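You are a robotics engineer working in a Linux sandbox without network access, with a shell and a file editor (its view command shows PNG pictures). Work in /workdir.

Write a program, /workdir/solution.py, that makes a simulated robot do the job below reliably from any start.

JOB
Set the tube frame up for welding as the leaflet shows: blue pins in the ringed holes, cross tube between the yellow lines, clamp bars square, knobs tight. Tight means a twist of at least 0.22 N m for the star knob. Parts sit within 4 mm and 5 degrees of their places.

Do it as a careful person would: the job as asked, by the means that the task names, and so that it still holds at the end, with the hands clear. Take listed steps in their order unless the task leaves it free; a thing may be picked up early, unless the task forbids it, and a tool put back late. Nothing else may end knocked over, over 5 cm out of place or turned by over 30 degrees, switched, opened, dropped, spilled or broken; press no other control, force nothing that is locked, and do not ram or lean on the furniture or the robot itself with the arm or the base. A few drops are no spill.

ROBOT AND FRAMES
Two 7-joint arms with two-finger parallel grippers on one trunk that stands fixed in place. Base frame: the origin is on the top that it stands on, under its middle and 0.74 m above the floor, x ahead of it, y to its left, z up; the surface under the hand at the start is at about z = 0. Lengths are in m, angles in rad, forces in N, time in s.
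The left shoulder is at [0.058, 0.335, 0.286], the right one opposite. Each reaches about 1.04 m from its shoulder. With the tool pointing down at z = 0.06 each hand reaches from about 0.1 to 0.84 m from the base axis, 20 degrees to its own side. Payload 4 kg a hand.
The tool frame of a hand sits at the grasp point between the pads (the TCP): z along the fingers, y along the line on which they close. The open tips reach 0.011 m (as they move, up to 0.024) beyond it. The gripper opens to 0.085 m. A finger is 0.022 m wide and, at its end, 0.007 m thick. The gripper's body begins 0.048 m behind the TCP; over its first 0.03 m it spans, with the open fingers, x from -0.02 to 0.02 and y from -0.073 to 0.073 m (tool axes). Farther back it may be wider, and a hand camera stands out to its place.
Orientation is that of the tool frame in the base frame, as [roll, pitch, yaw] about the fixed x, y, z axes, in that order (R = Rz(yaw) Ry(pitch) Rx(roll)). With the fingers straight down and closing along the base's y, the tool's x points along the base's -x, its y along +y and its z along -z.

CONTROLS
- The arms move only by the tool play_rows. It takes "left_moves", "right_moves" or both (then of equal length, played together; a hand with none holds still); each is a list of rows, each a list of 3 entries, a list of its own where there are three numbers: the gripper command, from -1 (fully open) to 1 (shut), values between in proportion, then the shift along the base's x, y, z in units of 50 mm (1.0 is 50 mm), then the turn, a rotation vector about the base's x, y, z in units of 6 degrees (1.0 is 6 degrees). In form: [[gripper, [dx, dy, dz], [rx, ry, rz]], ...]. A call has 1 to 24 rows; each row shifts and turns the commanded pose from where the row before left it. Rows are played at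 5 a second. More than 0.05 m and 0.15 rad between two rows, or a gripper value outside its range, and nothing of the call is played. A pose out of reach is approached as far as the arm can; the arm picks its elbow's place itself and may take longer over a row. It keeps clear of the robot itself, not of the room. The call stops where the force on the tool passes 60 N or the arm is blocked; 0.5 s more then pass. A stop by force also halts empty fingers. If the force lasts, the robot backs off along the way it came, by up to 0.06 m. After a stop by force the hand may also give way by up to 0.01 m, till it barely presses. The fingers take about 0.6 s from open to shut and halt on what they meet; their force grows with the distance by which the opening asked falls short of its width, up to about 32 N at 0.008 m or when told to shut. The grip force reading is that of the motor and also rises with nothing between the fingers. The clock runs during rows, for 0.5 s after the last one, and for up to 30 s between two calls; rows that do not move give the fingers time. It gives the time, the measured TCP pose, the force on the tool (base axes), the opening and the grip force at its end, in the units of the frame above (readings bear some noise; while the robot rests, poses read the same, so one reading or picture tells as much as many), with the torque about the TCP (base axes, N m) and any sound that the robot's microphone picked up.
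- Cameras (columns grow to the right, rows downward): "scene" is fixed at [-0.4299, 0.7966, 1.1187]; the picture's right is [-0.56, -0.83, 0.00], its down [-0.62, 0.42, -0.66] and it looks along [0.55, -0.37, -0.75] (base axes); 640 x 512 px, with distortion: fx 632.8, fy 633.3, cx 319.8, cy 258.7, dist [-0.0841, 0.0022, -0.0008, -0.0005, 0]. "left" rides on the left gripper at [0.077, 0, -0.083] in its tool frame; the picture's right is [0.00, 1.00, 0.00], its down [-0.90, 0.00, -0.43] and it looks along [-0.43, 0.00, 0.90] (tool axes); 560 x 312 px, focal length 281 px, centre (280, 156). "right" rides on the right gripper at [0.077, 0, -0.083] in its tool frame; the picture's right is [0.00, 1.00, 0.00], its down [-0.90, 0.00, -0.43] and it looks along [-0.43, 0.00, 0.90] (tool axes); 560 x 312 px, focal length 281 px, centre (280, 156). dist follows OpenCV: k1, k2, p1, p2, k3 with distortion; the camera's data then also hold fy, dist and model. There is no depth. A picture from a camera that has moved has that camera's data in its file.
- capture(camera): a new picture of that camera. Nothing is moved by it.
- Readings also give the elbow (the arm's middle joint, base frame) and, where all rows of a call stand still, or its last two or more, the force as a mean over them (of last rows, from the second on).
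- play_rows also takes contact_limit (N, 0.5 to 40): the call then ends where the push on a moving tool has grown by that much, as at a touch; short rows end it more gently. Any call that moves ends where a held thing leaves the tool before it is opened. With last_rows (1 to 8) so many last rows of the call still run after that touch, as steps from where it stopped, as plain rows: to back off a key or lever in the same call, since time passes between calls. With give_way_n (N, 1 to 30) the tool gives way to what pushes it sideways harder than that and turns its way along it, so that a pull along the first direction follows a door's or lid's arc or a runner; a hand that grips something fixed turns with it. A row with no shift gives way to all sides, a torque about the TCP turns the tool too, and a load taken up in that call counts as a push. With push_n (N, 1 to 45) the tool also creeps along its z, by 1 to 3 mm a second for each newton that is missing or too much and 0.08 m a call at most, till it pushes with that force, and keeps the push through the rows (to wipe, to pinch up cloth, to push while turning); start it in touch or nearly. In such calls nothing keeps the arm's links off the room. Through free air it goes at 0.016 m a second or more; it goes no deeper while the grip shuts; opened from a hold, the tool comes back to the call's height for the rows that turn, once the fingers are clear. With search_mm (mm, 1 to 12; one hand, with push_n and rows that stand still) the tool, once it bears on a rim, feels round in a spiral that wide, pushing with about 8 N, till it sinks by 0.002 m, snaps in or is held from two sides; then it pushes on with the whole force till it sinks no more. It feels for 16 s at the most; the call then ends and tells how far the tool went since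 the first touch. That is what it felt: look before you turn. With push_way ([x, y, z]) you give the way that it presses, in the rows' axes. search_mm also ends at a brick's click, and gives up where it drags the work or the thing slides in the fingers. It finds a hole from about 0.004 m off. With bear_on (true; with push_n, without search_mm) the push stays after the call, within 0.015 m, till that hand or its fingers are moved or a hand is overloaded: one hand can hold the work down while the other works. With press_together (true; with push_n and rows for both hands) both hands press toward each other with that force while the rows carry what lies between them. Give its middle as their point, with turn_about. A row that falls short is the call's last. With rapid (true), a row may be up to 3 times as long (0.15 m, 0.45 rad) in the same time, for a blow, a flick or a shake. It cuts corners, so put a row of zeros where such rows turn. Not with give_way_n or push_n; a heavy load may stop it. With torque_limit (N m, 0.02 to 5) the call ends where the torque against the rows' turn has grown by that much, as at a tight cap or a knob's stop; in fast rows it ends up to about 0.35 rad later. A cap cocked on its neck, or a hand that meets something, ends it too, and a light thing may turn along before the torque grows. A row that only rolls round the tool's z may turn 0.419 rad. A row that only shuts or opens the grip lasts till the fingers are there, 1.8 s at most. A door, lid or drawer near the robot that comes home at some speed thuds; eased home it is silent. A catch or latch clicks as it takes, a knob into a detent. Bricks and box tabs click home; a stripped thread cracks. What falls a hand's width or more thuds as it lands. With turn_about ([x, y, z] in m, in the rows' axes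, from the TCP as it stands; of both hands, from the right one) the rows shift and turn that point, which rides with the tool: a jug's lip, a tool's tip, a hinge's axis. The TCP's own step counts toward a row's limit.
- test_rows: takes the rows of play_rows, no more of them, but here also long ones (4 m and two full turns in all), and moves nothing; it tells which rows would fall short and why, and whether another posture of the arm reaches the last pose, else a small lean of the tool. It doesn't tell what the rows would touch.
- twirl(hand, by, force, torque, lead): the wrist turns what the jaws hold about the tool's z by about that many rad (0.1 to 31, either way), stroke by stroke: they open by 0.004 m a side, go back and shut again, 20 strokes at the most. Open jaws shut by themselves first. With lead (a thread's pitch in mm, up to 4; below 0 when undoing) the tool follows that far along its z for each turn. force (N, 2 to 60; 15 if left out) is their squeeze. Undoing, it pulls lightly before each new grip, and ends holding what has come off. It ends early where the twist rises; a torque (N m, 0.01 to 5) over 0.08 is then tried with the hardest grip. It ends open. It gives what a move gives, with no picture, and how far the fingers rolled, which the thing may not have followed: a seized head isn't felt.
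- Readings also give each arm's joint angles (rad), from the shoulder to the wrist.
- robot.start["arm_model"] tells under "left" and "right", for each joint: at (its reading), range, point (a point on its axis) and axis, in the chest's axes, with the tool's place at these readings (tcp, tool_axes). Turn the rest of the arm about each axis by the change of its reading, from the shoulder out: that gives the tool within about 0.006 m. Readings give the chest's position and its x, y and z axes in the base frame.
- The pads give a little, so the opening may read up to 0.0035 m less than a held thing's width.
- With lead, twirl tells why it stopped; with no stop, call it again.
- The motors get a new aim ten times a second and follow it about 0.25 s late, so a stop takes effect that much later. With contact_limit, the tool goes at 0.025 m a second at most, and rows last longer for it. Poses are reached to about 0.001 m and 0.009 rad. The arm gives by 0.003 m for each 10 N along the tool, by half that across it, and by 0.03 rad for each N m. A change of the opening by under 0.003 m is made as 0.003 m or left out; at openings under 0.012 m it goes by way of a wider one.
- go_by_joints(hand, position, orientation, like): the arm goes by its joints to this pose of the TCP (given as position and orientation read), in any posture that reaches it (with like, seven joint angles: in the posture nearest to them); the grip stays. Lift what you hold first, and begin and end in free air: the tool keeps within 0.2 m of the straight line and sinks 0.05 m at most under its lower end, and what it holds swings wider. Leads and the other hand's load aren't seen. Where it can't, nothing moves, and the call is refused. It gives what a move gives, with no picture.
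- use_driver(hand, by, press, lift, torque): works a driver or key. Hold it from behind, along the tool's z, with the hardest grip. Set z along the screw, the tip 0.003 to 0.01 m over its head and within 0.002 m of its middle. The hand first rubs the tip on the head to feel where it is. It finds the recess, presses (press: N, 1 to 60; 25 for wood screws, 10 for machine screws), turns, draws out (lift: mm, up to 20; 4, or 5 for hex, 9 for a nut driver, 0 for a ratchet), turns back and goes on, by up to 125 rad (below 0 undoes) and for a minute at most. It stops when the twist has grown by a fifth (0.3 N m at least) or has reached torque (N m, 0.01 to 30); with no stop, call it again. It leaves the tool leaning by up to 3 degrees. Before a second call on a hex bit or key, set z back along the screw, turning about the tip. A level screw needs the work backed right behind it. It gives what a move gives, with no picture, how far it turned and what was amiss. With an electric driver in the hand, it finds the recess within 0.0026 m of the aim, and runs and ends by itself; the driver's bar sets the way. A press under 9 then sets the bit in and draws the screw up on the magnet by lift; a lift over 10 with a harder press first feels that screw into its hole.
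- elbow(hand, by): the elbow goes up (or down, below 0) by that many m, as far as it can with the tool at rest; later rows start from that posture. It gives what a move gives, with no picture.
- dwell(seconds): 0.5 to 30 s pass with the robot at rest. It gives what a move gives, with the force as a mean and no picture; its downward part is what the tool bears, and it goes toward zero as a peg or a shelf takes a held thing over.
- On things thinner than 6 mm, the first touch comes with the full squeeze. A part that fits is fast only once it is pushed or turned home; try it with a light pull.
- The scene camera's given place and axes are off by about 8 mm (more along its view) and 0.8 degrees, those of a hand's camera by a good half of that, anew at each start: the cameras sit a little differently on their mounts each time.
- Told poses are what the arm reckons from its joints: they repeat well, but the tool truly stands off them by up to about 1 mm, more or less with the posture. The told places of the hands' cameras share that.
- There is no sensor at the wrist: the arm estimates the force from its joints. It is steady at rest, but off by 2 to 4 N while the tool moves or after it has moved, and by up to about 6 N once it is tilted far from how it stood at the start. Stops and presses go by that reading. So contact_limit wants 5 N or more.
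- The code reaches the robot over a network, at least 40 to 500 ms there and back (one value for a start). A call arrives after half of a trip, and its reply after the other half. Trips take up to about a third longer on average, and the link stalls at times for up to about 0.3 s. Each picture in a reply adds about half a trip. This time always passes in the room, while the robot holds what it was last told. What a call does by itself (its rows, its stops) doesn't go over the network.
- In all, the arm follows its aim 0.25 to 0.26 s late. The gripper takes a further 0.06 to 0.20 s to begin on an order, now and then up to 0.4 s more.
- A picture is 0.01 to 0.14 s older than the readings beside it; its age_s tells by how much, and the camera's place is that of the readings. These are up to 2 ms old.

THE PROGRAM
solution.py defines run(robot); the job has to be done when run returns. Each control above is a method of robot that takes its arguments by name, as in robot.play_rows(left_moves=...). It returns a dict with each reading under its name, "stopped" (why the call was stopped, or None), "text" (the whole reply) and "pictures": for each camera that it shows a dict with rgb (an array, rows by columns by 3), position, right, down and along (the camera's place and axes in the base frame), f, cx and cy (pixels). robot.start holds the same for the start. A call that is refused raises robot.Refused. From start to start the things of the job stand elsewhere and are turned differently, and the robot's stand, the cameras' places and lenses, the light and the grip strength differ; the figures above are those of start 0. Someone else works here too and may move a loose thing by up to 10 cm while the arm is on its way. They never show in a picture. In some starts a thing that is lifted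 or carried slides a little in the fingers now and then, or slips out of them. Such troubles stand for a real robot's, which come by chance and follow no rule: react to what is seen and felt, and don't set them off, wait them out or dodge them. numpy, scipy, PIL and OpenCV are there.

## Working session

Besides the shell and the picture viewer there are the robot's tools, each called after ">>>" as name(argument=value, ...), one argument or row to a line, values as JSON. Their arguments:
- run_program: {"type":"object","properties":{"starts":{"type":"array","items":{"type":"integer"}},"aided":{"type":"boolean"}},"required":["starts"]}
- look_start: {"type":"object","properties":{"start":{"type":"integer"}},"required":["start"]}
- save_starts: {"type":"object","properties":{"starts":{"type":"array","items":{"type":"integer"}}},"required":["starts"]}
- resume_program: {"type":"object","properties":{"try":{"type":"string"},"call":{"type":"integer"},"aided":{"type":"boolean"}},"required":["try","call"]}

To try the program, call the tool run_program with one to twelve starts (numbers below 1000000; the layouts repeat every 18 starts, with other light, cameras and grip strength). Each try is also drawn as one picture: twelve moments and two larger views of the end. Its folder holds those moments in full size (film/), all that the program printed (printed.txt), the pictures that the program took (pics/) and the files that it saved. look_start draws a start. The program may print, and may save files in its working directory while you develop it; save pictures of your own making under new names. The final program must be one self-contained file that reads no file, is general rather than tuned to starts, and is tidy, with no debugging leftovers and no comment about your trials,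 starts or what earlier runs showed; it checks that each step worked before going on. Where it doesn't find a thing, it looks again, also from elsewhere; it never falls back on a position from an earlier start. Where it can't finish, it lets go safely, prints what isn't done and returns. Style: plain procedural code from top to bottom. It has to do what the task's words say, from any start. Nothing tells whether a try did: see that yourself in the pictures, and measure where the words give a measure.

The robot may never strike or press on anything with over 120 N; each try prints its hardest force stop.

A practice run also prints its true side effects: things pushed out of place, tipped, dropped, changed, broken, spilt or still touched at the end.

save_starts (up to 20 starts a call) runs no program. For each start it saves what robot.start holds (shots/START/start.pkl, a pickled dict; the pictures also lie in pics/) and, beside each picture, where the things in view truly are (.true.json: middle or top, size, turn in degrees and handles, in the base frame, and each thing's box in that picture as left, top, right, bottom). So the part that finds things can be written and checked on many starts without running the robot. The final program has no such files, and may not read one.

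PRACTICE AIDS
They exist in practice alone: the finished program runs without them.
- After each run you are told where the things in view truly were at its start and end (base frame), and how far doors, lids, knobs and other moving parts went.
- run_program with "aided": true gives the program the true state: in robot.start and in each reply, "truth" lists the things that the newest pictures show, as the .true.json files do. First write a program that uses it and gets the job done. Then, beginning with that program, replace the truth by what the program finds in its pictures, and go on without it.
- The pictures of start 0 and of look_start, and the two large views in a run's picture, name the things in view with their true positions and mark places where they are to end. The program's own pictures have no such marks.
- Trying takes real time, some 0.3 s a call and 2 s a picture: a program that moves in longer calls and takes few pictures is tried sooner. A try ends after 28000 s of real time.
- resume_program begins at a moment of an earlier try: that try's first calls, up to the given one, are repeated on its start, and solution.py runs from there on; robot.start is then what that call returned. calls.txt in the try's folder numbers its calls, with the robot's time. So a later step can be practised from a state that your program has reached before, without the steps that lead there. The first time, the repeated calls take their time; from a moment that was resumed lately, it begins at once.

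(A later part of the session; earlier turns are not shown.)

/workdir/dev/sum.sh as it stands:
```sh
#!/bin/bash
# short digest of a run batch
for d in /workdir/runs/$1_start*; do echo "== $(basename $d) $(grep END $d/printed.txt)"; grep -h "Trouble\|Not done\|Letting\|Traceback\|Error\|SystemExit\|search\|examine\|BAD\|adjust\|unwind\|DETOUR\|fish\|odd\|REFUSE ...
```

>>> run_program(
  starts=[110,74,112,113,114,115,116,90,91,111,117,100],
  aided=true,
)

```text
start 110: the program ran to its end; ended at 1128 s after 557 calls; force stops 0; side effects: none; picture: runs/035_start110/film.png
truly, at the start (base frame, m): stop pin middle [0.189, 0.032, 0.025], turned -135.0 degrees; stop pin middle [0.148, -0.009, 0.025], turned -135.0 degrees; stop pin middle [0.107, -0.05, 0.025], turned -135.0 degrees; stop pin middle [0.232, -0.01, 0.025], turned -135.0 degrees; stop pin middle [0.191, -0.051, 0.025], turned -135.0 degrees; stop pin middle [0.15, -0.092, 0.025], turned -135.0 degrees; long mitred tube middle [0.747, 0.398, 0.01], turned -54.0 degrees; short mitred tube middle [0.664, 0.272, 0.01], turned -149.0 degrees; clamp bar middle [0.082, -0.159, 0.005], turned -146.0 degrees; long mitred tube middle [0.896, 0.379, 0.01], turned -33.0 degrees; short mitred tube middle [0.702, 0.216, 0.01], turned -152.0 degrees; clamp bar middle [-0.06, -0.107, 0.005], turned -143.0 degrees; cross tube middle [0.787, 0.115, 0.01], turned -165.0 degrees; star knob middle [0.254, -0.12, 0.012], turned -143.0 degrees; star knob middle [0.205, -0.236, 0.012], turned -112.0 degrees; leaflet middle [0.554, -0.072, 0.133], turned -149.0 degrees
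truly, at the end (base frame, m): stop pin middle [0.434, 0.28, 0.039], turned -87.0 degrees; stop pin middle [0.285, 0.055, 0.039], turned -102.0 degrees; stop pin middle [0.547, 0.115, 0.039], turned -76.0 degrees; stop pin middle [0.383, 0.002, 0.039], turned -124.0 degrees; stop pin middle [0.269, 0.166, 0.039], turned -101.0 degrees; stop pin middle [0.532, 0.226, 0.039], turned -78.0 degrees; long mitred tube middle [0.452, 0.077, 0.046], turned 35.0 degrees; short mitred tube middle [0.514, 0.213, 0.046], turned 125.0 degrees; clamp bar middle [0.47, 0.183, 0.061], turned -145.0 degrees; long mitred tube middle [0.364, 0.205, 0.046], turned -145.0 degrees; short mitred tube middle [0.304, 0.067, 0.046], turned -55.0 degrees; clamp bar middle [0.347, 0.098, 0.061], turned -145.0 degrees; cross tube middle [0.409, 0.141, 0.046], turned -56.0 degrees; star knob middle [0.469, 0.182, 0.078], turned -112.0 degrees; star knob middle [0.346, 0.097, 0.078], turned -104.0 degrees; welding rod pack middle [0.261, -0.386, 0.025], turned -143.0 degrees

start 74: the program ran to its end; ended at 1410 s after 673 calls; force stops 0; side effects: none; picture: runs/035_start74/film.png
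truly, at the start (base frame, m): stop pin middle [0.189, 0.032, 0.025], turned -135.0 degrees; stop pin middle [0.148, -0.009, 0.025], turned -135.0 degrees; stop pin middle [0.107, -0.05, 0.025], turned -135.0 degrees; stop pin middle [0.232, -0.01, 0.025], turned -135.0 degrees; stop pin middle [0.191, -0.051, 0.025], turned -135.0 degrees; stop pin middle [0.15, -0.092, 0.025], turned -135.0 degrees; long mitred tube middle [0.747, 0.398, 0.01], turned -54.0 degrees; short mitred tube middle [0.664, 0.272, 0.01], turned -149.0 degrees; clamp bar middle [0.082, -0.159, 0.005], turned -146.0 degrees; long mitred tube middle [0.896, 0.379, 0.01], turned -33.0 degrees; short mitred tube middle [0.702, 0.216, 0.01], turned -152.0 degrees; clamp bar middle [-0.06, -0.107, 0.005], turned -143.0 degrees; cross tube middle [0.787, 0.115, 0.01], turned -165.0 degrees; star knob middle [0.254, -0.12, 0.012], turned -143.0 degrees; star knob middle [0.205, -0.236, 0.012], turned -112.0 degrees; leaflet middle [0.554, -0.072, 0.133], turned -149.0 degrees
truly, at the end (base frame, m): stop pin middle [0.434, 0.28, 0.039], turned -70.0 degrees; stop pin middle [0.284, 0.056, 0.039], turned -100.0 degrees; stop pin middle [0.548, 0.115, 0.039], turned -77.0 degrees; stop pin middle [0.383, 0.001, 0.039], turned -117.0 degrees; stop pin middle [0.269, 0.167, 0.039], turned -97.0 degrees; stop pin middle [0.532, 0.226, 0.039], turned -78.0 degrees; long mitred tube middle [0.452, 0.077, 0.046], turned 35.0 degrees; short mitred tube middle [0.513, 0.212, 0.046], turned 125.0 degrees; clamp bar middle [0.47, 0.184, 0.061], turned -146.0 degrees; long mitred tube middle [0.364, 0.205, 0.046], turned -145.0 degrees; short mitred tube middle [0.303, 0.069, 0.046], turned -55.0 degrees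; clamp bar middle [0.346, 0.098, 0.061], turned -145.0 degrees; cross tube middle [0.409, 0.14, 0.046], turned -56.0 degrees; star knob middle [0.469, 0.182, 0.078], turned -115.0 degrees; star knob middle [0.346, 0.097, 0.078], turned -107.0 degrees; welding rod pack middle [0.261, -0.386, 0.025], turned -143.0 degrees

start 112: the program ran to its end; ended at 644 s after 442 calls; force stops 0; side effects: none; picture: runs/035_start112/film.png
truly, at the start (base frame, m): stop pin middle [0.201, -0.069, 0.025], turned -164.0 degrees; stop pin middle [0.145, -0.086, 0.025], turned -164.0 degrees; stop pin middle [0.089, -0.102, 0.025], turned -164.0 degrees; stop pin middle [0.217, -0.127, 0.025], turned -164.0 degrees; stop pin middle [0.162, -0.143, 0.025], turned -164.0 degrees; stop pin middle [0.106, -0.159, 0.025], turned -164.0 degrees; long mitred tube middle [0.742, 0.316, 0.01], turned -56.0 degrees; short mitred tube middle [0.631, 0.274, 0.01], turned -167.0 degrees; clamp bar middle [0.001, -0.147, 0.005], turned -154.0 degrees; long mitred tube middle [0.806, 0.387, 0.01], turned 144.0 degrees; short mitred tube middle [0.649, 0.188, 0.01], turned -139.0 degrees; clamp bar middle [-0.08, -0.172, 0.005], turned -129.0 degrees; cross tube middle [0.707, 0.148, 0.01], turned -146.0 degrees; star knob middle [0.344, -0.199, 0.012], turned -120.0 degrees; star knob middle [0.187, -0.28, 0.012], turned -161.0 degrees; leaflet middle [0.583, -0.082, 0.133], turned -148.0 degrees
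truly, at the end (base frame, m): stop pin middle [0.389, 0.249, 0.039], turned -110.0 degrees; stop pin middle [0.329, -0.027, 0.039], turned -131.0 degrees; stop pin middle [0.221, 0.142, 0.039], turned -177.0 degrees; stop pin middle [0.486, 0.191, 0.039], turned -109.0 degrees; stop pin middle [0.497, 0.08, 0.039], turned -109.0 degrees; stop pin middle [0.233, 0.03, 0.039], turned -133.0 degrees; long mitred tube middle [0.401, 0.046, 0.046], turned 33.0 degrees; short mitred tube middle [0.466, 0.18, 0.046], turned 123.0 degrees; clamp bar middle [0.001, -0.147, 0.005], turned -154.0 degrees; long mitred tube middle [0.317, 0.176, 0.046], turned -147.0 degrees; short mitred tube middle [0.252, 0.041, 0.046], turned -57.0 degrees; clamp bar middle [0.423, 0.151, 0.061], turned -147.0 degrees; cross tube middle [0.36, 0.11, 0.046], turned -57.0 degrees; star knob middle [0.344, -0.199, 0.012], turned -120.0 degrees; star knob middle [0.187, -0.28, 0.012], turned -161.0 degrees; welding rod pack middle [0.194, -0.41, 0.025], turned -145.0 degrees

start 113: the program ran to its end; ended at 1131 s after 557 calls; force stops 0; side effects: none; picture: runs/035_start113/film.png
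truly, at the start (base frame, m): stop pin middle [0.284, -0.126, 0.025], turned -116.0 degrees; stop pin middle [0.259, -0.178, 0.025], turned -116.0 degrees; stop pin middle [0.234, -0.231, 0.025], turned -116.0 degrees; stop pin middle [0.338, -0.152, 0.025], turned -116.0 degrees; stop pin middle [0.313, -0.205, 0.025], turned -116.0 degrees; stop pin middle [0.288, -0.257, 0.025], turned -116.0 degrees; long mitred tube middle [0.602, 0.482, 0.01], turned -29.0 degrees; short mitred tube middle [0.512, 0.393, 0.01], turned -118.0 degrees; clamp bar middle [0.117, -0.25, 0.005], turned -120.0 degrees; long mitred tube middle [0.638, 0.54, 0.01], turned -28.0 degrees; short mitred tube middle [0.598, 0.336, 0.01], turned -111.0 degrees; clamp bar middle [0.103, -0.164, 0.005], turned -107.0 degrees; cross tube middle [0.641, 0.285, 0.01], turned -123.0 degrees; star knob middle [0.488, -0.183, 0.012], turned -148.0 degrees; star knob middle [0.348, -0.311, 0.012], turned -116.0 degrees; beech pin block middle [0.286, -0.192, 0.011], turned -116.0 degrees
truly, at the end (base frame, m): stop pin middle [0.407, -0.011, 0.039], turned -102.0 degrees; stop pin middle [0.448, 0.255, 0.039], turned -55.0 degrees; stop pin middle [0.335, 0.263, 0.039], turned -60.0 degrees; stop pin middle [0.509, 0.161, 0.039], turned -79.0 degrees; stop pin middle [0.234, 0.09, 0.039], turned -108.0 degrees; stop pin middle [0.295, -0.004, 0.039], turned -101.0 degrees; long mitred tube middle [0.438, 0.086, 0.046], turned 59.0 degrees; short mitred tube middle [0.436, 0.236, 0.046], turned 149.0 degrees; clamp bar middle [0.334, 0.06, 0.061], turned -120.0 degrees; long mitred tube middle [0.304, 0.165, 0.046], turned -121.0 degrees; short mitred tube middle [0.307, 0.016, 0.046], turned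 -30.0 degrees; clamp bar middle [0.409, 0.191, 0.061], turned -120.0 degrees; cross tube middle [0.371, 0.126, 0.046], turned -31.0 degrees; star knob middle [0.408, 0.189, 0.078], turned -134.0 degrees; star knob middle [0.333, 0.06, 0.078], turned -106.0 degrees; welding rod pack middle [0.459, -0.414, 0.025], turned -119.0 degrees

start 114: the program ran to its end; ended at 1326 s after 672 calls; force stops 0; side effects: none; picture: runs/035_start114/film.png
truly, at the start (base frame, m): stop pin middle [0.152, -0.048, 0.025], turned -136.0 degrees; stop pin middle [0.11, -0.089, 0.025], turned -136.0 degrees; stop pin middle [0.068, -0.129, 0.025], turned -136.0 degrees; stop pin middle [0.194, -0.092, 0.025], turned -136.0 degrees; stop pin middle [0.152, -0.132, 0.025], turned -136.0 degrees; stop pin middle [0.11, -0.172, 0.025], turned -136.0 degrees; long mitred tube middle [0.569, 0.463, 0.01], turned -46.0 degrees; short mitred tube middle [0.548, 0.282, 0.01], turned -158.0 degrees; clamp bar middle [-0.025, -0.161, 0.005], turned -120.0 degrees; long mitred tube middle [0.72, 0.428, 0.01], turned -56.0 degrees; short mitred tube middle [0.628, 0.265, 0.01], turned -136.0 degrees; clamp bar middle [-0.117, -0.189, 0.005], turned -149.0 degrees; cross tube middle [0.639, 0.206, 0.01], turned -148.0 degrees; star knob middle [0.245, -0.204, 0.012], turned -103.0 degrees; star knob middle [0.191, -0.329, 0.012], turned -112.0 degrees; leaflet middle [0.578, -0.09, 0.133], turned -137.0 degrees
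truly, at the end (base frame, m): stop pin middle [0.185, 0.096, 0.039], turned -116.0 degrees; stop pin middle [0.328, 0.235, 0.039], turned -70.0 degrees; stop pin middle [0.219, -0.011, 0.039], turned -114.0 degrees; stop pin middle [0.469, 0.092, 0.039], turned -91.0 degrees; stop pin middle [0.325, -0.048, 0.039], turned -114.0 degrees; stop pin middle [0.434, 0.199, 0.039], turned -68.0 degrees; long mitred tube middle [0.381, 0.038, 0.046], turned 44.0 degrees; short mitred tube middle [0.417, 0.184, 0.046], turned 134.0 degrees; clamp bar middle [0.273, 0.041, 0.061], turned -136.0 degrees; long mitred tube middle [0.272, 0.15, 0.046], turned -136.0 degrees; short mitred tube middle [0.234, 0.006, 0.046], turned -46.0 degrees; clamp bar middle [0.38, 0.146, 0.061], turned 45.0 degrees; cross tube middle [0.326, 0.095, 0.046], turned 134.0 degrees; star knob middle [0.38, 0.145, 0.078], turned -89.0 degrees; star knob middle [0.272, 0.04, 0.078], turned -108.0 degrees; welding rod pack middle [0.27, -0.45, 0.025], turned -134.0 degrees

start 115: the program ran to its end; ended at 1248 s after 591 calls; force stops 0; side effects: none; picture: runs/035_start115/film.png
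truly, at the start (base frame, m): stop pin middle [0.17, -0.058, 0.025], turned -131.0 degrees; stop pin middle [0.132, -0.102, 0.025], turned -131.0 degrees; stop pin middle [0.094, -0.146, 0.025], turned -131.0 degrees; stop pin middle [0.216, -0.098, 0.025], turned -131.0 degrees; stop pin middle [0.178, -0.142, 0.025], turned -131.0 degrees; stop pin middle [0.14, -0.185, 0.025], turned -131.0 degrees; long mitred tube middle [0.663, 0.402, 0.01], turned -50.0 degrees; short mitred tube middle [0.562, 0.318, 0.01], turned -165.0 degrees; clamp bar middle [0.02, -0.189, 0.005], turned -132.0 degrees; long mitred tube middle [0.749, 0.425, 0.01], turned -58.0 degrees; short mitred tube middle [0.607, 0.232, 0.01], turned -149.0 degrees; clamp bar middle [-0.074, -0.229, 0.005], turned -167.0 degrees; cross tube middle [0.688, 0.202, 0.01], turned -153.0 degrees; star knob middle [0.298, -0.262, 0.012], turned -132.0 degrees; star knob middle [0.196, -0.313, 0.012], turned -149.0 degrees; leaflet middle [0.524, -0.111, 0.133], turned -133.0 degrees
truly, at the end (base frame, m): stop pin middle [0.189, 0.129, 0.039], turned -109.0 degrees; stop pin middle [0.443, 0.218, 0.039], turned -68.0 degrees; stop pin middle [0.217, 0.019, 0.039], turned -112.0 degrees; stop pin middle [0.472, 0.109, 0.039], turned -87.0 degrees; stop pin middle [0.339, 0.26, 0.039], turned -62.0 degrees; stop pin middle [0.321, -0.023, 0.039], turned -113.0 degrees; long mitred tube middle [0.382, 0.06, 0.046], turned 41.0 degrees; short mitred tube middle [0.426, 0.202, 0.046], turned 131.0 degrees; clamp bar middle [0.275, 0.069, 0.061], turned -139.0 degrees; long mitred tube middle [0.278, 0.177, 0.046], turned -139.0 degrees; short mitred tube middle [0.233, 0.035, 0.046], turned -49.0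 degrees; clamp bar middle [0.387, 0.167, 0.061], turned 41.0 degrees; cross tube middle [0.33, 0.118, 0.046], turned -49.0 degrees; star knob middle [0.386, 0.166, 0.078], turned -103.0 degrees; star knob middle [0.273, 0.068, 0.078], turned -134.0 degrees; welding rod pack middle [0.244, -0.422, 0.025], turned -137.0 degrees

start 116: the program ran to its end; ended at 1092 s after 550 calls; force stops 0; side effects: none; picture: runs/035_start116/film.png
truly, at the start (base frame, m): stop pin middle [0.206, -0.024, 0.025], turned -143.0 degrees; stop pin middle [0.159, -0.058, 0.025], turned -143.0 degrees; stop pin middle [0.113, -0.093, 0.025], turned -143.0 degrees; stop pin middle [0.242, -0.072, 0.025], turned -143.0 degrees; stop pin middle [0.195, -0.107, 0.025], turned -143.0 degrees; stop pin middle [0.149, -0.141, 0.025], turned -143.0 degrees; long mitred tube middle [0.666, 0.439, 0.01], turned -40.0 degrees; short mitred tube middle [0.548, 0.379, 0.01], turned 65.0 degrees; clamp bar middle [0.048, -0.173, 0.005], turned -135.0 degrees; long mitred tube middle [0.751, 0.445, 0.01], turned -37.0 degrees; short mitred tube middle [0.62, 0.309, 0.01], turned -109.0 degrees; clamp bar middle [-0.053, -0.201, 0.005], turned -134.0 degrees; cross tube middle [0.727, 0.232, 0.01], turned -167.0 degrees; star knob middle [0.264, -0.16, 0.012], turned -139.0 degrees; star knob middle [0.403, -0.229, 0.012], turned -142.0 degrees; leaflet middle [0.595, -0.057, 0.133], turned -135.0 degrees
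truly, at the end (base frame, m): stop pin middle [0.279, 0.021, 0.039], turned -141.0 degrees; stop pin middle [0.236, 0.125, 0.039], turned -120.0 degrees; stop pin middle [0.369, 0.274, 0.039], turned -75.0 degrees; stop pin middle [0.386, -0.009, 0.039], turned -118.0 degrees; stop pin middle [0.52, 0.141, 0.039], turned -98.0 degrees; stop pin middle [0.478, 0.245, 0.039], turned -73.0 degrees; long mitred tube middle [0.436, 0.081, 0.046], turned 48.0 degrees; short mitred tube middle [0.293, 0.039, 0.046], turned -42.0 degrees; clamp bar middle [0.328, 0.078, 0.061], turned 48.0 degrees; long mitred tube middle [0.319, 0.185, 0.046], turned -132.0 degrees; short mitred tube middle [0.462, 0.228, 0.046], turned 138.0 degrees; clamp bar middle [0.428, 0.189, 0.061], turned 48.0 degrees; cross tube middle [0.378, 0.134, 0.046], turned 138.0 degrees; star knob middle [0.427, 0.188, 0.078], turned -109.0 degrees; star knob middle [0.327, 0.076, 0.078], turned -154.0 degrees; welding rod pack middle [0.36, -0.414, 0.025], turned -130.0 degrees

start 90: the program ran to its end; ended at 1282 s after 641 calls; force stops 0; side effects: none; picture: runs/035_start90/film.png
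truly, at the start (base frame, m): stop pin middle [0.398, -0.046, 0.025], turned -90.0 degrees; stop pin middle [0.399, -0.104, 0.025], turned -90.0 degrees; stop pin middle [0.399, -0.162, 0.025], turned -90.0 degrees; stop pin middle [0.458, -0.045, 0.025], turned -90.0 degrees; stop pin middle [0.459, -0.103, 0.025], turned -90.0 degrees; stop pin middle [0.459, -0.161, 0.025], turned -90.0 degrees; long mitred tube middle [0.311, 0.618, 0.01], turned 18.0 degrees; short mitred tube middle [0.268, 0.474, 0.01], turned -99.0 degrees; clamp bar middle [0.455, -0.232, 0.005], turned -83.0 degrees; long mitred tube middle [0.301, 0.681, 0.01], turned 14.0 degrees; short mitred tube middle [0.351, 0.477, 0.01], turned -74.0 degrees; clamp bar middle [0.454, -0.321, 0.005], turned -65.0 degrees; cross tube middle [0.41, 0.487, 0.01], turned -85.0 degrees; star knob middle [0.678, 0.051, 0.012], turned -175.0 degrees; star knob middle [0.551, -0.11, 0.012], turned 112.0 degrees; beech pin block middle [0.429, -0.103, 0.011], turned -90.0 degrees
truly, at the end (base frame, m): stop pin middle [0.208, 0.257, 0.039], turned -49.0 degrees; stop pin middle [0.357, 0.032, 0.039], turned -77.0 degrees; stop pin middle [0.296, 0.327, 0.039], turned -32.0 degrees; stop pin middle [0.404, 0.299, 0.039], turned -56.0 degrees; stop pin middle [0.445, 0.103, 0.039], turned -78.0 degrees; stop pin middle [0.249, 0.062, 0.039], turned -54.0 degrees; long mitred tube middle [0.25, 0.163, 0.046], turned -78.0 degrees; short mitred tube middle [0.354, 0.055, 0.046], turned 12.0 degrees; clamp bar middle [0.31, 0.252, 0.061], turned 102.0 degrees; long mitred tube middle [0.403, 0.196, 0.046], turned 102.0 degrees; short mitred tube middle [0.301, 0.304, 0.046], turned -168.0 degrees; clamp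 bar middle [0.342, 0.106, 0.061], turned -78.0 degrees; cross tube middle [0.327, 0.179, 0.046], turned -168.0 degrees; star knob middle [0.343, 0.105, 0.078], turned -46.0 degrees; punch holder middle [0.261, -0.677, 0.008], turned 12.0 degrees; oilstone case middle [0.475, -0.525, 0.023], turned -82.0 degrees

start 91: the program ran to its end; ended at 1121 s after 476 calls; force stops 0; side effects: none; picture: runs/035_start91/film.png
truly, at the start (base frame, m): stop pin middle [0.394, -0.104, 0.025], turned -109.0 degrees; stop pin middle [0.375, -0.158, 0.025], turned -109.0 degrees; stop pin middle [0.355, -0.213, 0.025], turned -109.0 degrees; stop pin middle [0.45, -0.124, 0.025], turned -109.0 degrees; stop pin middle [0.431, -0.178, 0.025], turned -109.0 degrees; stop pin middle [0.412, -0.233, 0.025], turned -109.0 degrees; long mitred tube middle [0.499, 0.549, 0.01], turned -12.0 degrees; short mitred tube middle [0.387, 0.427, 0.01], turned -88.0 degrees; clamp bar middle [0.218, -0.225, 0.005], turned -76.0 degrees; long mitred tube middle [0.545, 0.653, 0.01], turned -11.0 degrees; short mitred tube middle [0.52, 0.41, 0.01], turned -83.0 degrees; clamp bar middle [0.301, -0.38, 0.005], turned -92.0 degrees; cross tube middle [0.596, 0.4, 0.01], turned -110.0 degrees; star knob middle [0.54, -0.164, 0.012], turned -94.0 degrees; star knob middle [0.554, -0.246, 0.012], turned -93.0 degrees; beech pin block middle [0.403, -0.168, 0.011], turned -109.0 degrees
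truly, at the end (base frame, m): stop pin middle [0.303, 0.259, 0.039], turned -76.0 degrees; stop pin middle [0.411, 0.287, 0.039], turned -54.0 degrees; stop pin middle [0.26, 0.064, 0.039], turned -98.0 degrees; stop pin middle [0.498, 0.216, 0.039], turned -77.0 degrees; stop pin middle [0.456, 0.021, 0.039], turned -100.0 degrees; stop pin middle [0.348, -0.007, 0.039], turned -99.0 degrees; long mitred tube middle [0.455, 0.124, 0.046], turned 78.0 degrees; short mitred tube middle [0.408, 0.265, 0.046], turned 168.0 degrees; clamp bar middle [0.396, 0.213, 0.061], turned -102.0 degrees; long mitred tube middle [0.303, 0.156, 0.046], turned -102.0 degrees; short mitred tube middle [0.352, 0.015, 0.046], turned -12.0 degrees; clamp bar middle [0.364, 0.067, 0.061], turned -102.0 degrees; cross tube middle [0.379, 0.14, 0.046], turned 168.0 degrees; star knob middle [0.364, 0.065, 0.078], turned -74.0 degrees; star knob middle [0.396, 0.212, 0.078], turned -62.0 degrees; oilstone case middle [0.227, -0.564, 0.023], turned -106.0 degrees

start 111: the program ran to its end; ended at 1097 s after 556 calls; force stops 0; side effects: none; picture: runs/035_start111/film.png
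truly, at the start (base frame, m): stop pin middle [0.391, -0.075, 0.025], turned -62.0 degrees; stop pin middle [0.418, -0.127, 0.025], turned -62.0 degrees; stop pin middle [0.445, -0.178, 0.025], turned -62.0 degrees; stop pin middle [0.444, -0.047, 0.025], turned -62.0 degrees; stop pin middle [0.471, -0.098, 0.025], turned -62.0 degrees; stop pin middle [0.498, -0.15, 0.025], turned -62.0 degrees; long mitred tube middle [0.235, 0.642, 0.01], turned 26.0 degrees; short mitred tube middle [0.329, 0.491, 0.01], turned -72.0 degrees; clamp bar middle [0.386, -0.259, 0.005], turned -82.0 degrees; long mitred tube middle [0.272, 0.735, 0.01], turned -171.0 degrees; short mitred tube middle [0.382, 0.494, 0.01], turned -81.0 degrees; clamp bar middle [0.522, -0.329, 0.005], turned -62.0 degrees; cross tube middle [0.43, 0.515, 0.01], turned -75.0 degrees; star knob middle [0.598, -0.007, 0.012], turned -112.0 degrees; star knob middle [0.592, -0.18, 0.012], turned 158.0 degrees; welding wire pack middle [0.556, 0.736, 0.025], turned -88.0 degrees
truly, at the end (base frame, m): stop pin middle [0.316, 0.331, 0.039], turned -10.0 degrees; stop pin middle [0.355, 0.034, 0.039], turned -31.0 degrees; stop pin middle [0.422, 0.295, 0.039], turned -5.0 degrees; stop pin middle [0.448, 0.096, 0.039], turned -55.0 degrees; stop pin middle [0.249, 0.071, 0.039], turned -32.0 degrees; stop pin middle [0.223, 0.27, 0.039], turned -10.0 degrees; long mitred tube middle [0.258, 0.173, 0.046], turned -83.0 degrees; short mitred tube middle [0.319, 0.309, 0.046], turned -173.0 degrees; clamp bar middle [0.345, 0.109, 0.061], turned -83.0 degrees; long mitred tube middle [0.413, 0.193, 0.046], turned 97.0 degrees; short mitred tube middle [0.351, 0.057, 0.046], turned 7.0 degrees;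 clamp bar middle [0.326, 0.257, 0.061], turned -83.0 degrees; cross tube middle [0.334, 0.183, 0.046], turned -173.0 degrees; star knob middle [0.326, 0.256, 0.078], turned -97.0 degrees; star knob middle [0.344, 0.109, 0.078], turned 169.0 degrees; oilstone case middle [0.428, -0.531, 0.023], turned -87.0 degrees

start 117: the program ran to its end; ended at 1235 s after 560 calls; force stops 0; side effects: none; picture: runs/035_start117/film.png
truly, at the start (base frame, m): stop pin middle [0.362, -0.144, 0.025], turned -100.0 degrees; stop pin middle [0.352, -0.201, 0.025], turned -100.0 degrees; stop pin middle [0.342, -0.258, 0.025], turned -100.0 degrees; stop pin middle [0.421, -0.155, 0.025], turned -100.0 degrees; stop pin middle [0.411, -0.212, 0.025], turned -100.0 degrees; stop pin middle [0.401, -0.269, 0.025], turned -100.0 degrees; long mitred tube middle [0.458, 0.52, 0.01], turned -5.0 degrees; short mitred tube middle [0.429, 0.396, 0.01], turned -85.0 degrees; clamp bar middle [0.197, -0.216, 0.005], turned -100.0 degrees; long mitred tube middle [0.294, 0.62, 0.01], turned -22.0 degrees; short mitred tube middle [0.497, 0.379, 0.01], turned -95.0 degrees; clamp bar middle [0.215, -0.358, 0.005], turned -127.0 degrees; cross tube middle [0.627, 0.373, 0.01], turned -67.0 degrees; star knob middle [0.486, -0.152, 0.012], turned -177.0 degrees; star knob middle [0.54, -0.327, 0.012], turned -157.0 degrees; leaflet middle [0.667, 0.071, 0.133], turned -94.0 degrees
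truly, at the end (base frame, m): stop pin middle [0.368, 0.258, 0.039], turned -59.0 degrees; stop pin middle [0.447, 0.0, 0.039], turned -83.0 degrees; stop pin middle [0.344, -0.041, 0.039], turned -60.0 degrees; stop pin middle [0.247, 0.016, 0.039], turned -61.0 degrees; stop pin middle [0.464, 0.199, 0.039], turned -60.0 degrees; stop pin middle [0.264, 0.216, 0.039], turned -39.0 degrees; long mitred tube middle [0.433, 0.102, 0.046], turned 85.0 degrees; short mitred tube middle [0.364, 0.235, 0.046], turned 175.0 degrees; clamp bar middle [0.362, 0.183, 0.061], turned -95.0 degrees; long mitred tube middle [0.278, 0.114, 0.046], turned -95.0 degrees; short mitred tube middle [0.346, -0.019, 0.046], turned -5.0 degrees; clamp bar middle [0.35, 0.033, 0.061], turned -95.0 degrees; cross tube middle [0.357, 0.107, 0.046], turned 175.0 degrees; star knob middle [0.348, 0.033, 0.078], turned -162.0 degrees; star knob middle [0.361, 0.181, 0.078], turned -122.0 degrees; oilstone case middle [0.295, -0.61, 0.023], turned -99.0 degrees

start 100: the program ran to its end; ended at 1138 s after 575 calls; force stops 0; side effects: none; picture: runs/035_start100/film.png
truly, at the start (base frame, m): stop pin middle [0.351, -0.19, 0.025], turned -108.0 degrees; stop pin middle [0.333, -0.245, 0.025], turned -108.0 degrees; stop pin middle [0.315, -0.301, 0.025], turned -108.0 degrees; stop pin middle [0.408, -0.209, 0.025], turned -108.0 degrees; stop pin middle [0.39, -0.264, 0.025], turned -108.0 degrees; stop pin middle [0.372, -0.319, 0.025], turned -108.0 degrees; long mitred tube middle [0.47, 0.44, 0.01], turned -11.0 degrees; short mitred tube middle [0.391, 0.312, 0.01], turned -81.0 degrees; clamp bar middle [0.329, -0.407, 0.005], turned -89.0 degrees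; long mitred tube middle [0.507, 0.511, 0.01], turned -6.0 degrees; short mitred tube middle [0.505, 0.304, 0.01], turned -102.0 degrees; clamp bar middle [0.33, -0.479, 0.005], turned -104.0 degrees; cross tube middle [0.634, 0.281, 0.01], turned -79.0 degrees; star knob middle [0.524, -0.297, 0.012], turned -93.0 degrees; star knob middle [0.49, -0.385, 0.012], turned -107.0 degrees; leaflet middle [0.656, -0.029, 0.133], turned -101.0 degrees
truly, at the end (base frame, m): stop pin middle [0.413, 0.175, 0.039], turned -75.0 degrees; stop pin middle [0.303, 0.148, 0.039], turned -52.0 degrees; stop pin middle [0.259, -0.047, 0.039], turned -117.0 degrees; stop pin middle [0.499, 0.104, 0.039], turned -75.0 degrees; stop pin middle [0.454, -0.091, 0.039], turned -98.0 degrees; stop pin middle [0.345, -0.118, 0.039], turned -120.0 degrees; long mitred tube middle [0.303, 0.046, 0.046], turned -103.0 degrees; short mitred tube middle [0.41, 0.153, 0.046], turned 167.0 degrees; clamp bar middle [0.362, -0.043, 0.061], turned -103.0 degrees; long mitred tube middle [0.455, 0.011, 0.046], turned 77.0 degrees; short mitred tube middle [0.353, -0.096, 0.046], turned -13.0 degrees; clamp bar middle [0.396, 0.102, 0.061], turned -103.0 degrees; cross tube middle [0.38, 0.029, 0.046], turned 167.0 degrees; star knob middle [0.396, 0.1, 0.078], turned -71.0 degrees; star knob middle [0.362, -0.046, 0.078], turned -79.0 degrees; oilstone case middle [0.218, -0.673, 0.023], turned -107.0 degrees
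```

```bash
cd /workdir && dev/sum.sh 035 140 16; grep -h "check.*\(short\|cross\)" runs/035_*/printed.txt | sed 's/ at \[.*\] yaw/ yaw/' | cut -c1-150
```

```text
== 035_start100 [575 1138s p86] END cpu 21
[0 0s p0] unwind left
[267 342s p44]   check BAD [1.  0.6 0.1 0.7] long tube at [0.4553 0.0128 0.0461] yaw -102.9 up 1.000 q0.98 s0.95 sure
[267 342s p44]   adjust
[314 403s p51]   check BAD [1.  0.1 0.  1.6] long tube at [0.3034 0.0476 0.046 ] yaw 77.0 up 1.000 q0.98 s0.93 sure
[314 403s p51]   adjust
[427 566s p63] examine clamp bar at [ 0.3299 -0.4065  0.0078] yaw -178.9 up 0.970 q0.90 s1.00
[435 578s p65] examine clamp bar at [ 0.3306 -0.4784  0.005 ] yaw 166.1 up 1.000 q0.82 s1.00
== 035_start110 [557 1128s p79] END cpu 18
[0 0s p0] unwind left
Trouble: the pin slipped out of the left hand.
[237 336s p38] search pin
== 035_start111 [556 1097s p86] END cpu 25
[254 336s p44]   check BAD [ 1.9  0.4  0.1 11.1] long tube at [0.412  0.1937 0.0461] yaw -83.4 up 1.000 q0.98 s0.98 sure
[254 336s p44]   adjust
[307 404s p51]   check BAD [1.3 0.1 0.1 4.1] long tube at [0.2588 0.1736 0.0461] yaw 97.0 up 1.000 q1.00 s1.00 sure
[307 404s p51]   adjust
Trouble: the knob was not gripped.
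[508 855s p77] examine knob at [ 0.5922 -0.18    0.012 ] yaw 13.5 up 1.000 q1.00 s1.00
[514 858s p79] examine knob at [ 0.6052 -0.0896  0.012 ] yaw 9.3 up 1.000 q0.98 s1.00
== 035_start112 [442 644s p66] END cpu 19
[0 0s p0] unwind left
Trouble: no way was found to move the clamp bar.
Trouble: no way was found to move the clamp bar.
Trouble: no way was found to move the clamp bar.
Trouble: no way was found to move the clamp bar.
Trouble: no way was found to move the clamp bar.
Trouble: no way was found to move the clamp bar.
Trouble: no way was found to move the clamp bar.
Trouble: no way was found to move the clamp bar.
Trouble: no way was found to move the clamp bar.
Trouble: no way was found to move the clamp bar.
Trouble: no way was found to move the clamp bar.
Not done: the clamp bar at (0.075, 0.000) on the jig.
Not done: the knob at (-0.075, 0.000) on the jig.
Not done: the knob at (0.075, 0.000) on the jig.
== 035_start113 [557 1131s p83] END cpu 20
[303 410s p48]   check BAD [1.  0.1 0.  2.8] long tube at [0.3051 0.1659 0.046 ] yaw 59.4 up 1.000 q0.98 s0.95 sure
[303 410s p48]   adjust
Trouble: the clamp bar was not gripped.
[446 605s p66] examine clamp bar at [ 0.1169 -0.2501  0.005 ] yaw 149.9 up 1.000 q0.99 s1.00
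[456 625s p68] examine clamp bar at [ 0.0513 -0.1768  0.005 ] yaw 149.6 up 1.000 q1.00 s0.74
== 035_start114 [672 1326s p90] END cpu 20
[0 0s p0] unwind left
[104 154s p22] examine pin at [ 0.151  -0.0479  0.033 ] yaw 0.0 up 1.000 q0.86 s1.00
[296 410s p46]   check BAD [ 1.1  1.   0.1 11.6] long tube at [0.3782 0.0394 0.0461] yaw -136.5 up 1.000 q1.00 s0.97 sure
[296 410s p46]   adjust
[348 478s p53]   check BAD [2.2 0.1 0.1 1.2] long tube at [0.2733 0.1521 0.0461] yaw 44.3 up 1.000 q1.00 s0.95 sure
[348 478s p53]   adjust
[376 517s p56]   check BAD [0.8 0.1 0.  2.3] long tube at [0.2709 0.1493 0.046 ] yaw 44.5 up 1.000 q0.96 s0.93 sure
[376 517s p56]   adjust
[486 666s p68] examine clamp bar at [-0.0257 -0.1618  0.005 ] yaw 149.5 up 1.000 q0.85 s1.00
[497 685s p70] examine clamp bar at [-0.1179 -0.1893  0.005 ] yaw 121.6 up 1.000 q0.84 s1.00
== 035_start115 [591 1248s p86] END cpu 21
[0 0s p0] unwind left
[89 132s p21] examine pin at [ 0.2157 -0.0965  0.0357] yaw 88.8 up 0.998 q0.98 s1.00
[99 147s p23] examine pin at [ 0.1706 -0.0571  0.0363] yaw 76.7 up 0.998 q0.94 s1.00
Trouble: the pin slipped out of the left hand.
[161 237s p32] search pin
[328 473s p56]   check BAD [0.8 0.7 0.2 3.6] long tube at [0.2779 0.1765 0.0462] yaw 41.3 up 1.000 q1.00 s0.95 sure
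[328 473s p56]   adjust
== 035_start116 [550 1092s p79] END cpu 20
[0 0s p0] unwind left
[377 480s p57] examine clamp bar at [ 0.0488 -0.1723  0.0072] yaw -44.5 up 0.997 q0.96 s1.00
== 035_start117 [560 1235s p82] END cpu 19
[299 468s p47]   check BAD [1.3 0.2 0.  2.9] long tube at [0.2787 0.1154 0.046 ] yaw 85.0 up 1.000 q1.00 s0.95 sure
[299 468s p47]   adjust
[314 491s p50] examine short tube at [0.498  0.3783 0.0094] yaw 84.7 up 0.995 q1.00 s0.71
Trouble: the cross tube was not gripped.
[400 629s p59] examine cross tube at [0.6275 0.3729 0.01  ] yaw 112.4 up 1.000 q0.90 s1.00
== 035_start74 [673 1410s p101] END cpu 23
[0 0s p0] unwind left
Trouble: the pin slipped out of the left hand.
[152 241s p29] search pin
Trouble: the long tube slipped out of the left hand.
[305 467s p50] search long tube
Trouble: the long tube slipped out of the left hand.
[326 500s p53] search long tube
[335 516s p55] examine long tube at [0.8943 0.3779 0.01  ] yaw 145.9 up 1.000 q1.00 s0.77
[377 588s p61]   check BAD [1.9 0.1 0.  2.5] long tube at [0.3631 0.203  0.046 ] yaw 34.8 up 1.000 q0.98 s0.92 sure
[377 588s p61]   adjust
[479 738s p74] examine clamp bar at [-0.0602 -0.1078  0.005 ] yaw -53.4 up 1.000 q0.78 s0.98
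Trouble: the clamp bar slipped out of the left hand.
[520 813s p79] search clamp bar
[527 822s p81] examine clamp bar at [ 0.2598 -0.0365  0.0246] yaw 122.4 up 0.980 q0.91 s1.00
== 035_start90 [641 1282s p97] END cpu 33
[0 0s p0] unwind left
[88 123s p24] examine pin at [ 0.3983 -0.1038  0.033 ] yaw -0.0 up 1.000 q0.88 s1.00
[243 335s p44] examine long tube at [0.3008 0.6794 0.01  ] yaw -165.5 up 1.000 q0.88 s1.00
[284 397s p50]   check BAD [0.9 0.3 0.1 1.4] long tube at [0.403  0.1948 0.0461] yaw -78.0 up 1.000 q1.00 s0.97 sure
[284 397s p50]   adjust
Trouble: the short tube slipped out of the left hand.
[385 546s p61] search short tube
[450 632s p69] examine clamp bar at [ 0.4555 -0.2311  0.0077] yaw 7.0 up 0.973 q0.90 s1.00
[458 646s p71] examine clamp bar at [ 0.4547 -0.3206  0.0083] yaw -154.6 up 1.000 q0.90 s1.00
[528 758s p81] examine knob at [0.6809 0.0523 0.0074] yaw -31.2 up 0.988 q0.86 s1.00
[566 990s p88] MOVE knob [0.075 0.   ] right cost 0.81 play 0.016 DETOUR cpu 8.1
[593 1040s p90] examine knob at [0.1299 0.1378 0.012 ] yaw 67.1 up 1.000 q0.00 s0.00
== 035_start91 [476 1120s p75] END cpu 23
[362 468s p57]   check OK [0.  0.5 0.  3.1] short tube yaw 167.3 up 1.000 q0.75 s0.21 sure | err [-2.5  1.5  0. ] mm tilt 0 yaw -13.0
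[397 522s p60]   check OK [1.8 0.4 0.  1.6] short tube yaw -13.1 up 1.000 q1.00 s0.59 sure | err [-0.5 -0.5  0. ] mm tilt 0 yaw 167.0
[427 566s p63]   check OK [0.  1.3 0.  5. ] cross tube yaw -12.6 up 1.000 q0.65 s0.50 sure | err [-0.8  1.6 -0. ] mm tilt 0 yaw 167.0
[355 496s p54]   check OK [ 0.   1.5  0.  17.3] short tube yaw 125.5 up 1.000 q0.92 s0.25 sure | err [-2.1  0.3 -0. ] mm tilt 0 yaw -55.0
[382 530s p57]   check OK [0.  0.3 0.  3.6] short tube yaw -55.2 up 1.000 q1.00 s0.25 sure | err [-1.2 -0.4  0. ] mm tilt 0 yaw 125.0
[414 571s p61]   check OK [0.  1.2 0.  6.6] cross tube yaw -55.1 up 1.000 q0.93 s0.28 sure | err [ 0.   0.1 -0. ] mm tilt 0 yaw -56.0
[422 581s p63]   check OK [0.  0.2 0.  4. ] cross tube yaw -55.7 up 1.000 q0.64 s0.70 sure | err [-0.8 -0.4 -0. ] mm tilt 0 yaw -56.0
[493 682s p71]   check OK [0.  0.3 0.  3.5] cross tube yaw -55.6 up 1.000 q0.75 s0.70 sure | err [-0.6  0.  -0. ] mm tilt 0 yaw -56.0
[552 1119s p79]   check OK [0.  0.5 0.  1. ] cross tube yaw -55.5 up 1.000 q0.79 s0.70 sure | err [-0.5 -0.2  0. ] mm tilt 0 yaw -56.0
[355 472s p57]   check OK [0.8 0.9 0.  2.9] short tube yaw -172.9 up 1.000 q0.97 s0.74 sure | err [-0.1 -0.6  0. ] mm tilt 0 yaw 7.0
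[380 505s p60]   check OK [0.7 1.2 0.  4. ] short tube yaw 7.0 up 1.000 q1.00 s0.74 sure | err [ 0.1 -1.6  0. ] mm tilt 0 yaw -173.0
[406 540s p63]   check OK [ 0.8  0.1  0.  25.7] cross tube yaw 5.8 up 1.000 q0.82 s0.73 sure | err [ 1.  -1.1 -0. ] mm tilt 0 yaw -173.0
[325 475s p53]   check OK [0.  0.8 0.  6.9] short tube yaw 123.0 up 1.000 q0.81 s0.31 sure | err [ 0.4  0.8 -0. ] mm tilt 0 yaw -57.0
[352 510s p56]   check OK [ 0.   0.6  0.  10.7] short tube yaw -56.8 up 1.000 q1.00 s0.25 sure | err [ 0.1 -1.5 -0. ] mm tilt 0 yaw 123.0
[377 544s p59]   check OK [0.  0.9 0.  1. ] cross tube yaw -57.3 up 1.000 q0.73 s0.49 sure | err [-0.1  0.6 -0. ] mm tilt 0 yaw -57.0
[383 549s p61]   check OK [ 0.   0.   0.  12.5] cross tube yaw -56.7 up 1.000 q0.70 s0.70 sure | err [-0.9  0.1  0. ] mm tilt 0 yaw -57.0
[437 634s p66]   check OK [0.  0.1 0.  8.9] cross tube yaw -56.9 up 1.000 q0.70 s0.70 sure | err [-0.7  0.7 -0. ] mm tilt 0 yaw -57.0
[363 492s p54]   check OK [ 0.   1.4  0.  29.6] short tube yaw 151.2 up 1.000 q0.86 s0.26 sure | err [-0.8 -1.4 -0. ] mm tilt 0 yaw -30.0
[385 523s p57]   check OK [0.8 0.2 0.  2.9] short tube yaw -30.6 up 1.000 q1.00 s0.49 sure | err [-0.6 -0.1  0. ] mm tilt 0 yaw 149.0
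[405 552s p60]   check OK [0.7 0.8 0.  7.1] cross tube yaw -30.9 up 1.000 q0.69 s0.73 sure | err [-0.5 -0.6 -0. ] mm tilt 0 yaw -31.0
[498 682s p75]   check OK [0.  0.2 0.  3. ] cross tube yaw -30.6 up 1.000 q0.79 s0.70 sure | err [ 0.4 -0.4  0. ] mm tilt 0 yaw -31.0
[435 601s p62]   check OK [ 0.9  1.2  0.  12.2] short tube yaw 134.9 up 1.000 q1.00 s0.49 sure | err [-1.2  0.  -0. ] mm tilt 0 yaw -46.0
[464 637s p65]   check OK [1.1 0.6 0.  2.6] short tube yaw -45.9 up 1.000 q1.00 s0.49 sure | err [-1.1  0.3  0. ] mm tilt 0 yaw 134.0
[486 666s p68]   check OK [ 0.   0.   0.  19.5] cross tube yaw -46.9 up 1.000 q0.79 s0.46 sure | err [-0.3  0.  -0. ] mm tilt 0 yaw 134.0
[386 571s p62]   check OK [ 0.1  1.1  0.  13.7] short tube yaw 131.9 up 1.000 q0.93 s0.53 sure | err [ 0.1 -1.5 -0. ] mm tilt 0 yaw -49.0
[412 606s p65]   check OK [0.  0.9 0.  2.6] short tube yaw -48.8 up 1.000 q0.93 s0.26 sure | err [-0.6 -0.6  0. ] mm tilt 0 yaw 131.0
[437 644s p68]   check OK [0.2 0.7 0.  0.9] cross tube yaw -49.0 up 1.000 q0.79 s0.73 sure | err [ 0.6  0.4 -0. ] mm tilt 0 yaw -49.0
[518 776s p78]   check OK [0.  0.6 0.  6.9] cross tube yaw -49.2 up 1.000 q0.77 s0.70 sure | err [-0.5 -0.   0. ] mm tilt 0 yaw -49.0
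[322 414s p51]   check OK [ 0.   0.2  0.  11.1] short tube yaw 139.0 up 1.000 q0.93 s0.27 sure | err [ 0.5 -1.3 -0. ] mm tilt 0 yaw -42.0
[355 454s p54]   check OK [0.5 0.9 0.  1.6] short tube yaw -41.6 up 1.000 q1.00 s0.51 sure | err [-0.  -0.3  0. ] mm tilt 0 yaw 138.0
[377 480s p57]   check OK [ 0.1  0.6  0.  17.3] cross tube yaw -42.7 up 1.000 q0.84 s0.74 sure | err [ 0.5 -0.7 -0. ] mm tilt 0 yaw 138.0
[353 554s p55]   check OK [0.2 0.4 0.  3.4] short tube yaw 174.9 up 1.000 q1.00 s0.52 sure | err [-0.6 -1.  -0. ] mm tilt 0 yaw -5.0
[383 604s p58]   check OK [0.  0.1 0.  2.5] short tube yaw -5.0 up 1.000 q0.88 s0.33 sure | err [ 2.9 -0.6  0. ] mm tilt 0 yaw 175.0
[434 686s p64]   check OK [0.8 1.5 0.  2.6] cross tube yaw -5.0 up 1.000 q1.00 s0.73 sure | err [-0.3 -1.   0. ] mm tilt 0 yaw 175.0
[423 655s p67]   check OK [ 1.6  0.5  0.  14.9] short tube yaw 123.8 up 1.000 q0.80 s0.57 sure | err [ 1.4 -2.9 -0. ] mm tilt 0 yaw -55.0
[448 692s p70]   check OK [0.  1.3 0.  2.6] short tube yaw -55.2 up 1.000 q1.00 s0.23 sure | err [-0.4  0.   0. ] mm tilt 0 yaw 125.0
[479 738s p74]   check OK [0.  0.8 0.  3.2] cross tube yaw -55.5 up 1.000 q0.87 s0.29 sure | err [ 0.4  0.7 -0. ] mm tilt 0 yaw -56.0
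[605 949s p93]   check OK [0.  0.4 0.  2.1] cross tube yaw -55.5 up 1.000 q0.79 s0.70 sure | err [-1.3  0.3  0. ] mm tilt 0 yaw -56.0
[367 517s p60]   check OK [0.  0.4 0.  2.3] short tube yaw -168.2 up 1.000 q0.91 s0.46 sure | err [-1.1  0.2  0. ] mm tilt 0 yaw 12.0
[424 596s p66]   check OK [0.  1.  0.  0.4] short tube yaw 11.9 up 1.000 q1.00 s0.46 sure | err [-0.4 -0.7  0. ] mm tilt 0 yaw -168.0
[450 632s p69]   check OK [ 0.2  0.6  0.  18.2] cross tube yaw 10.9 up 1.000 q0.79 s0.73 sure | err [ 0. -0. -0.] mm tilt 0 yaw -168.0
[302 482s p51]   check OK [ 0.   1.4  0.  25.2] short tube yaw 169.2 up 1.000 q0.79 s0.27 sure | err [ 1.  -0.9 -0. ] mm tilt 0 yaw -12.0
[326 522s p54]   check OK [0.  0.2 0.  0.7] short tube yaw -12.2 up 1.000 q1.00 s0.29 sure | err [-0.9 -0.4 -0. ] mm tilt 0 yaw 168.0
[349 558s p57]   check OK [0.6 0.8 0.  5. ] cross tube yaw -12.5 up 1.000 q0.82 s0.73 sure | err [ 0.8  1.  -0. ] mm tilt 0 yaw 168.0
[411 654s p67]   check OK [0.  0.4 0.  0.8] cross tube yaw -12.2 up 1.000 q0.75 s0.70 sure | err [0.6 0.1 0. ] mm tilt 0 yaw 168.0
```

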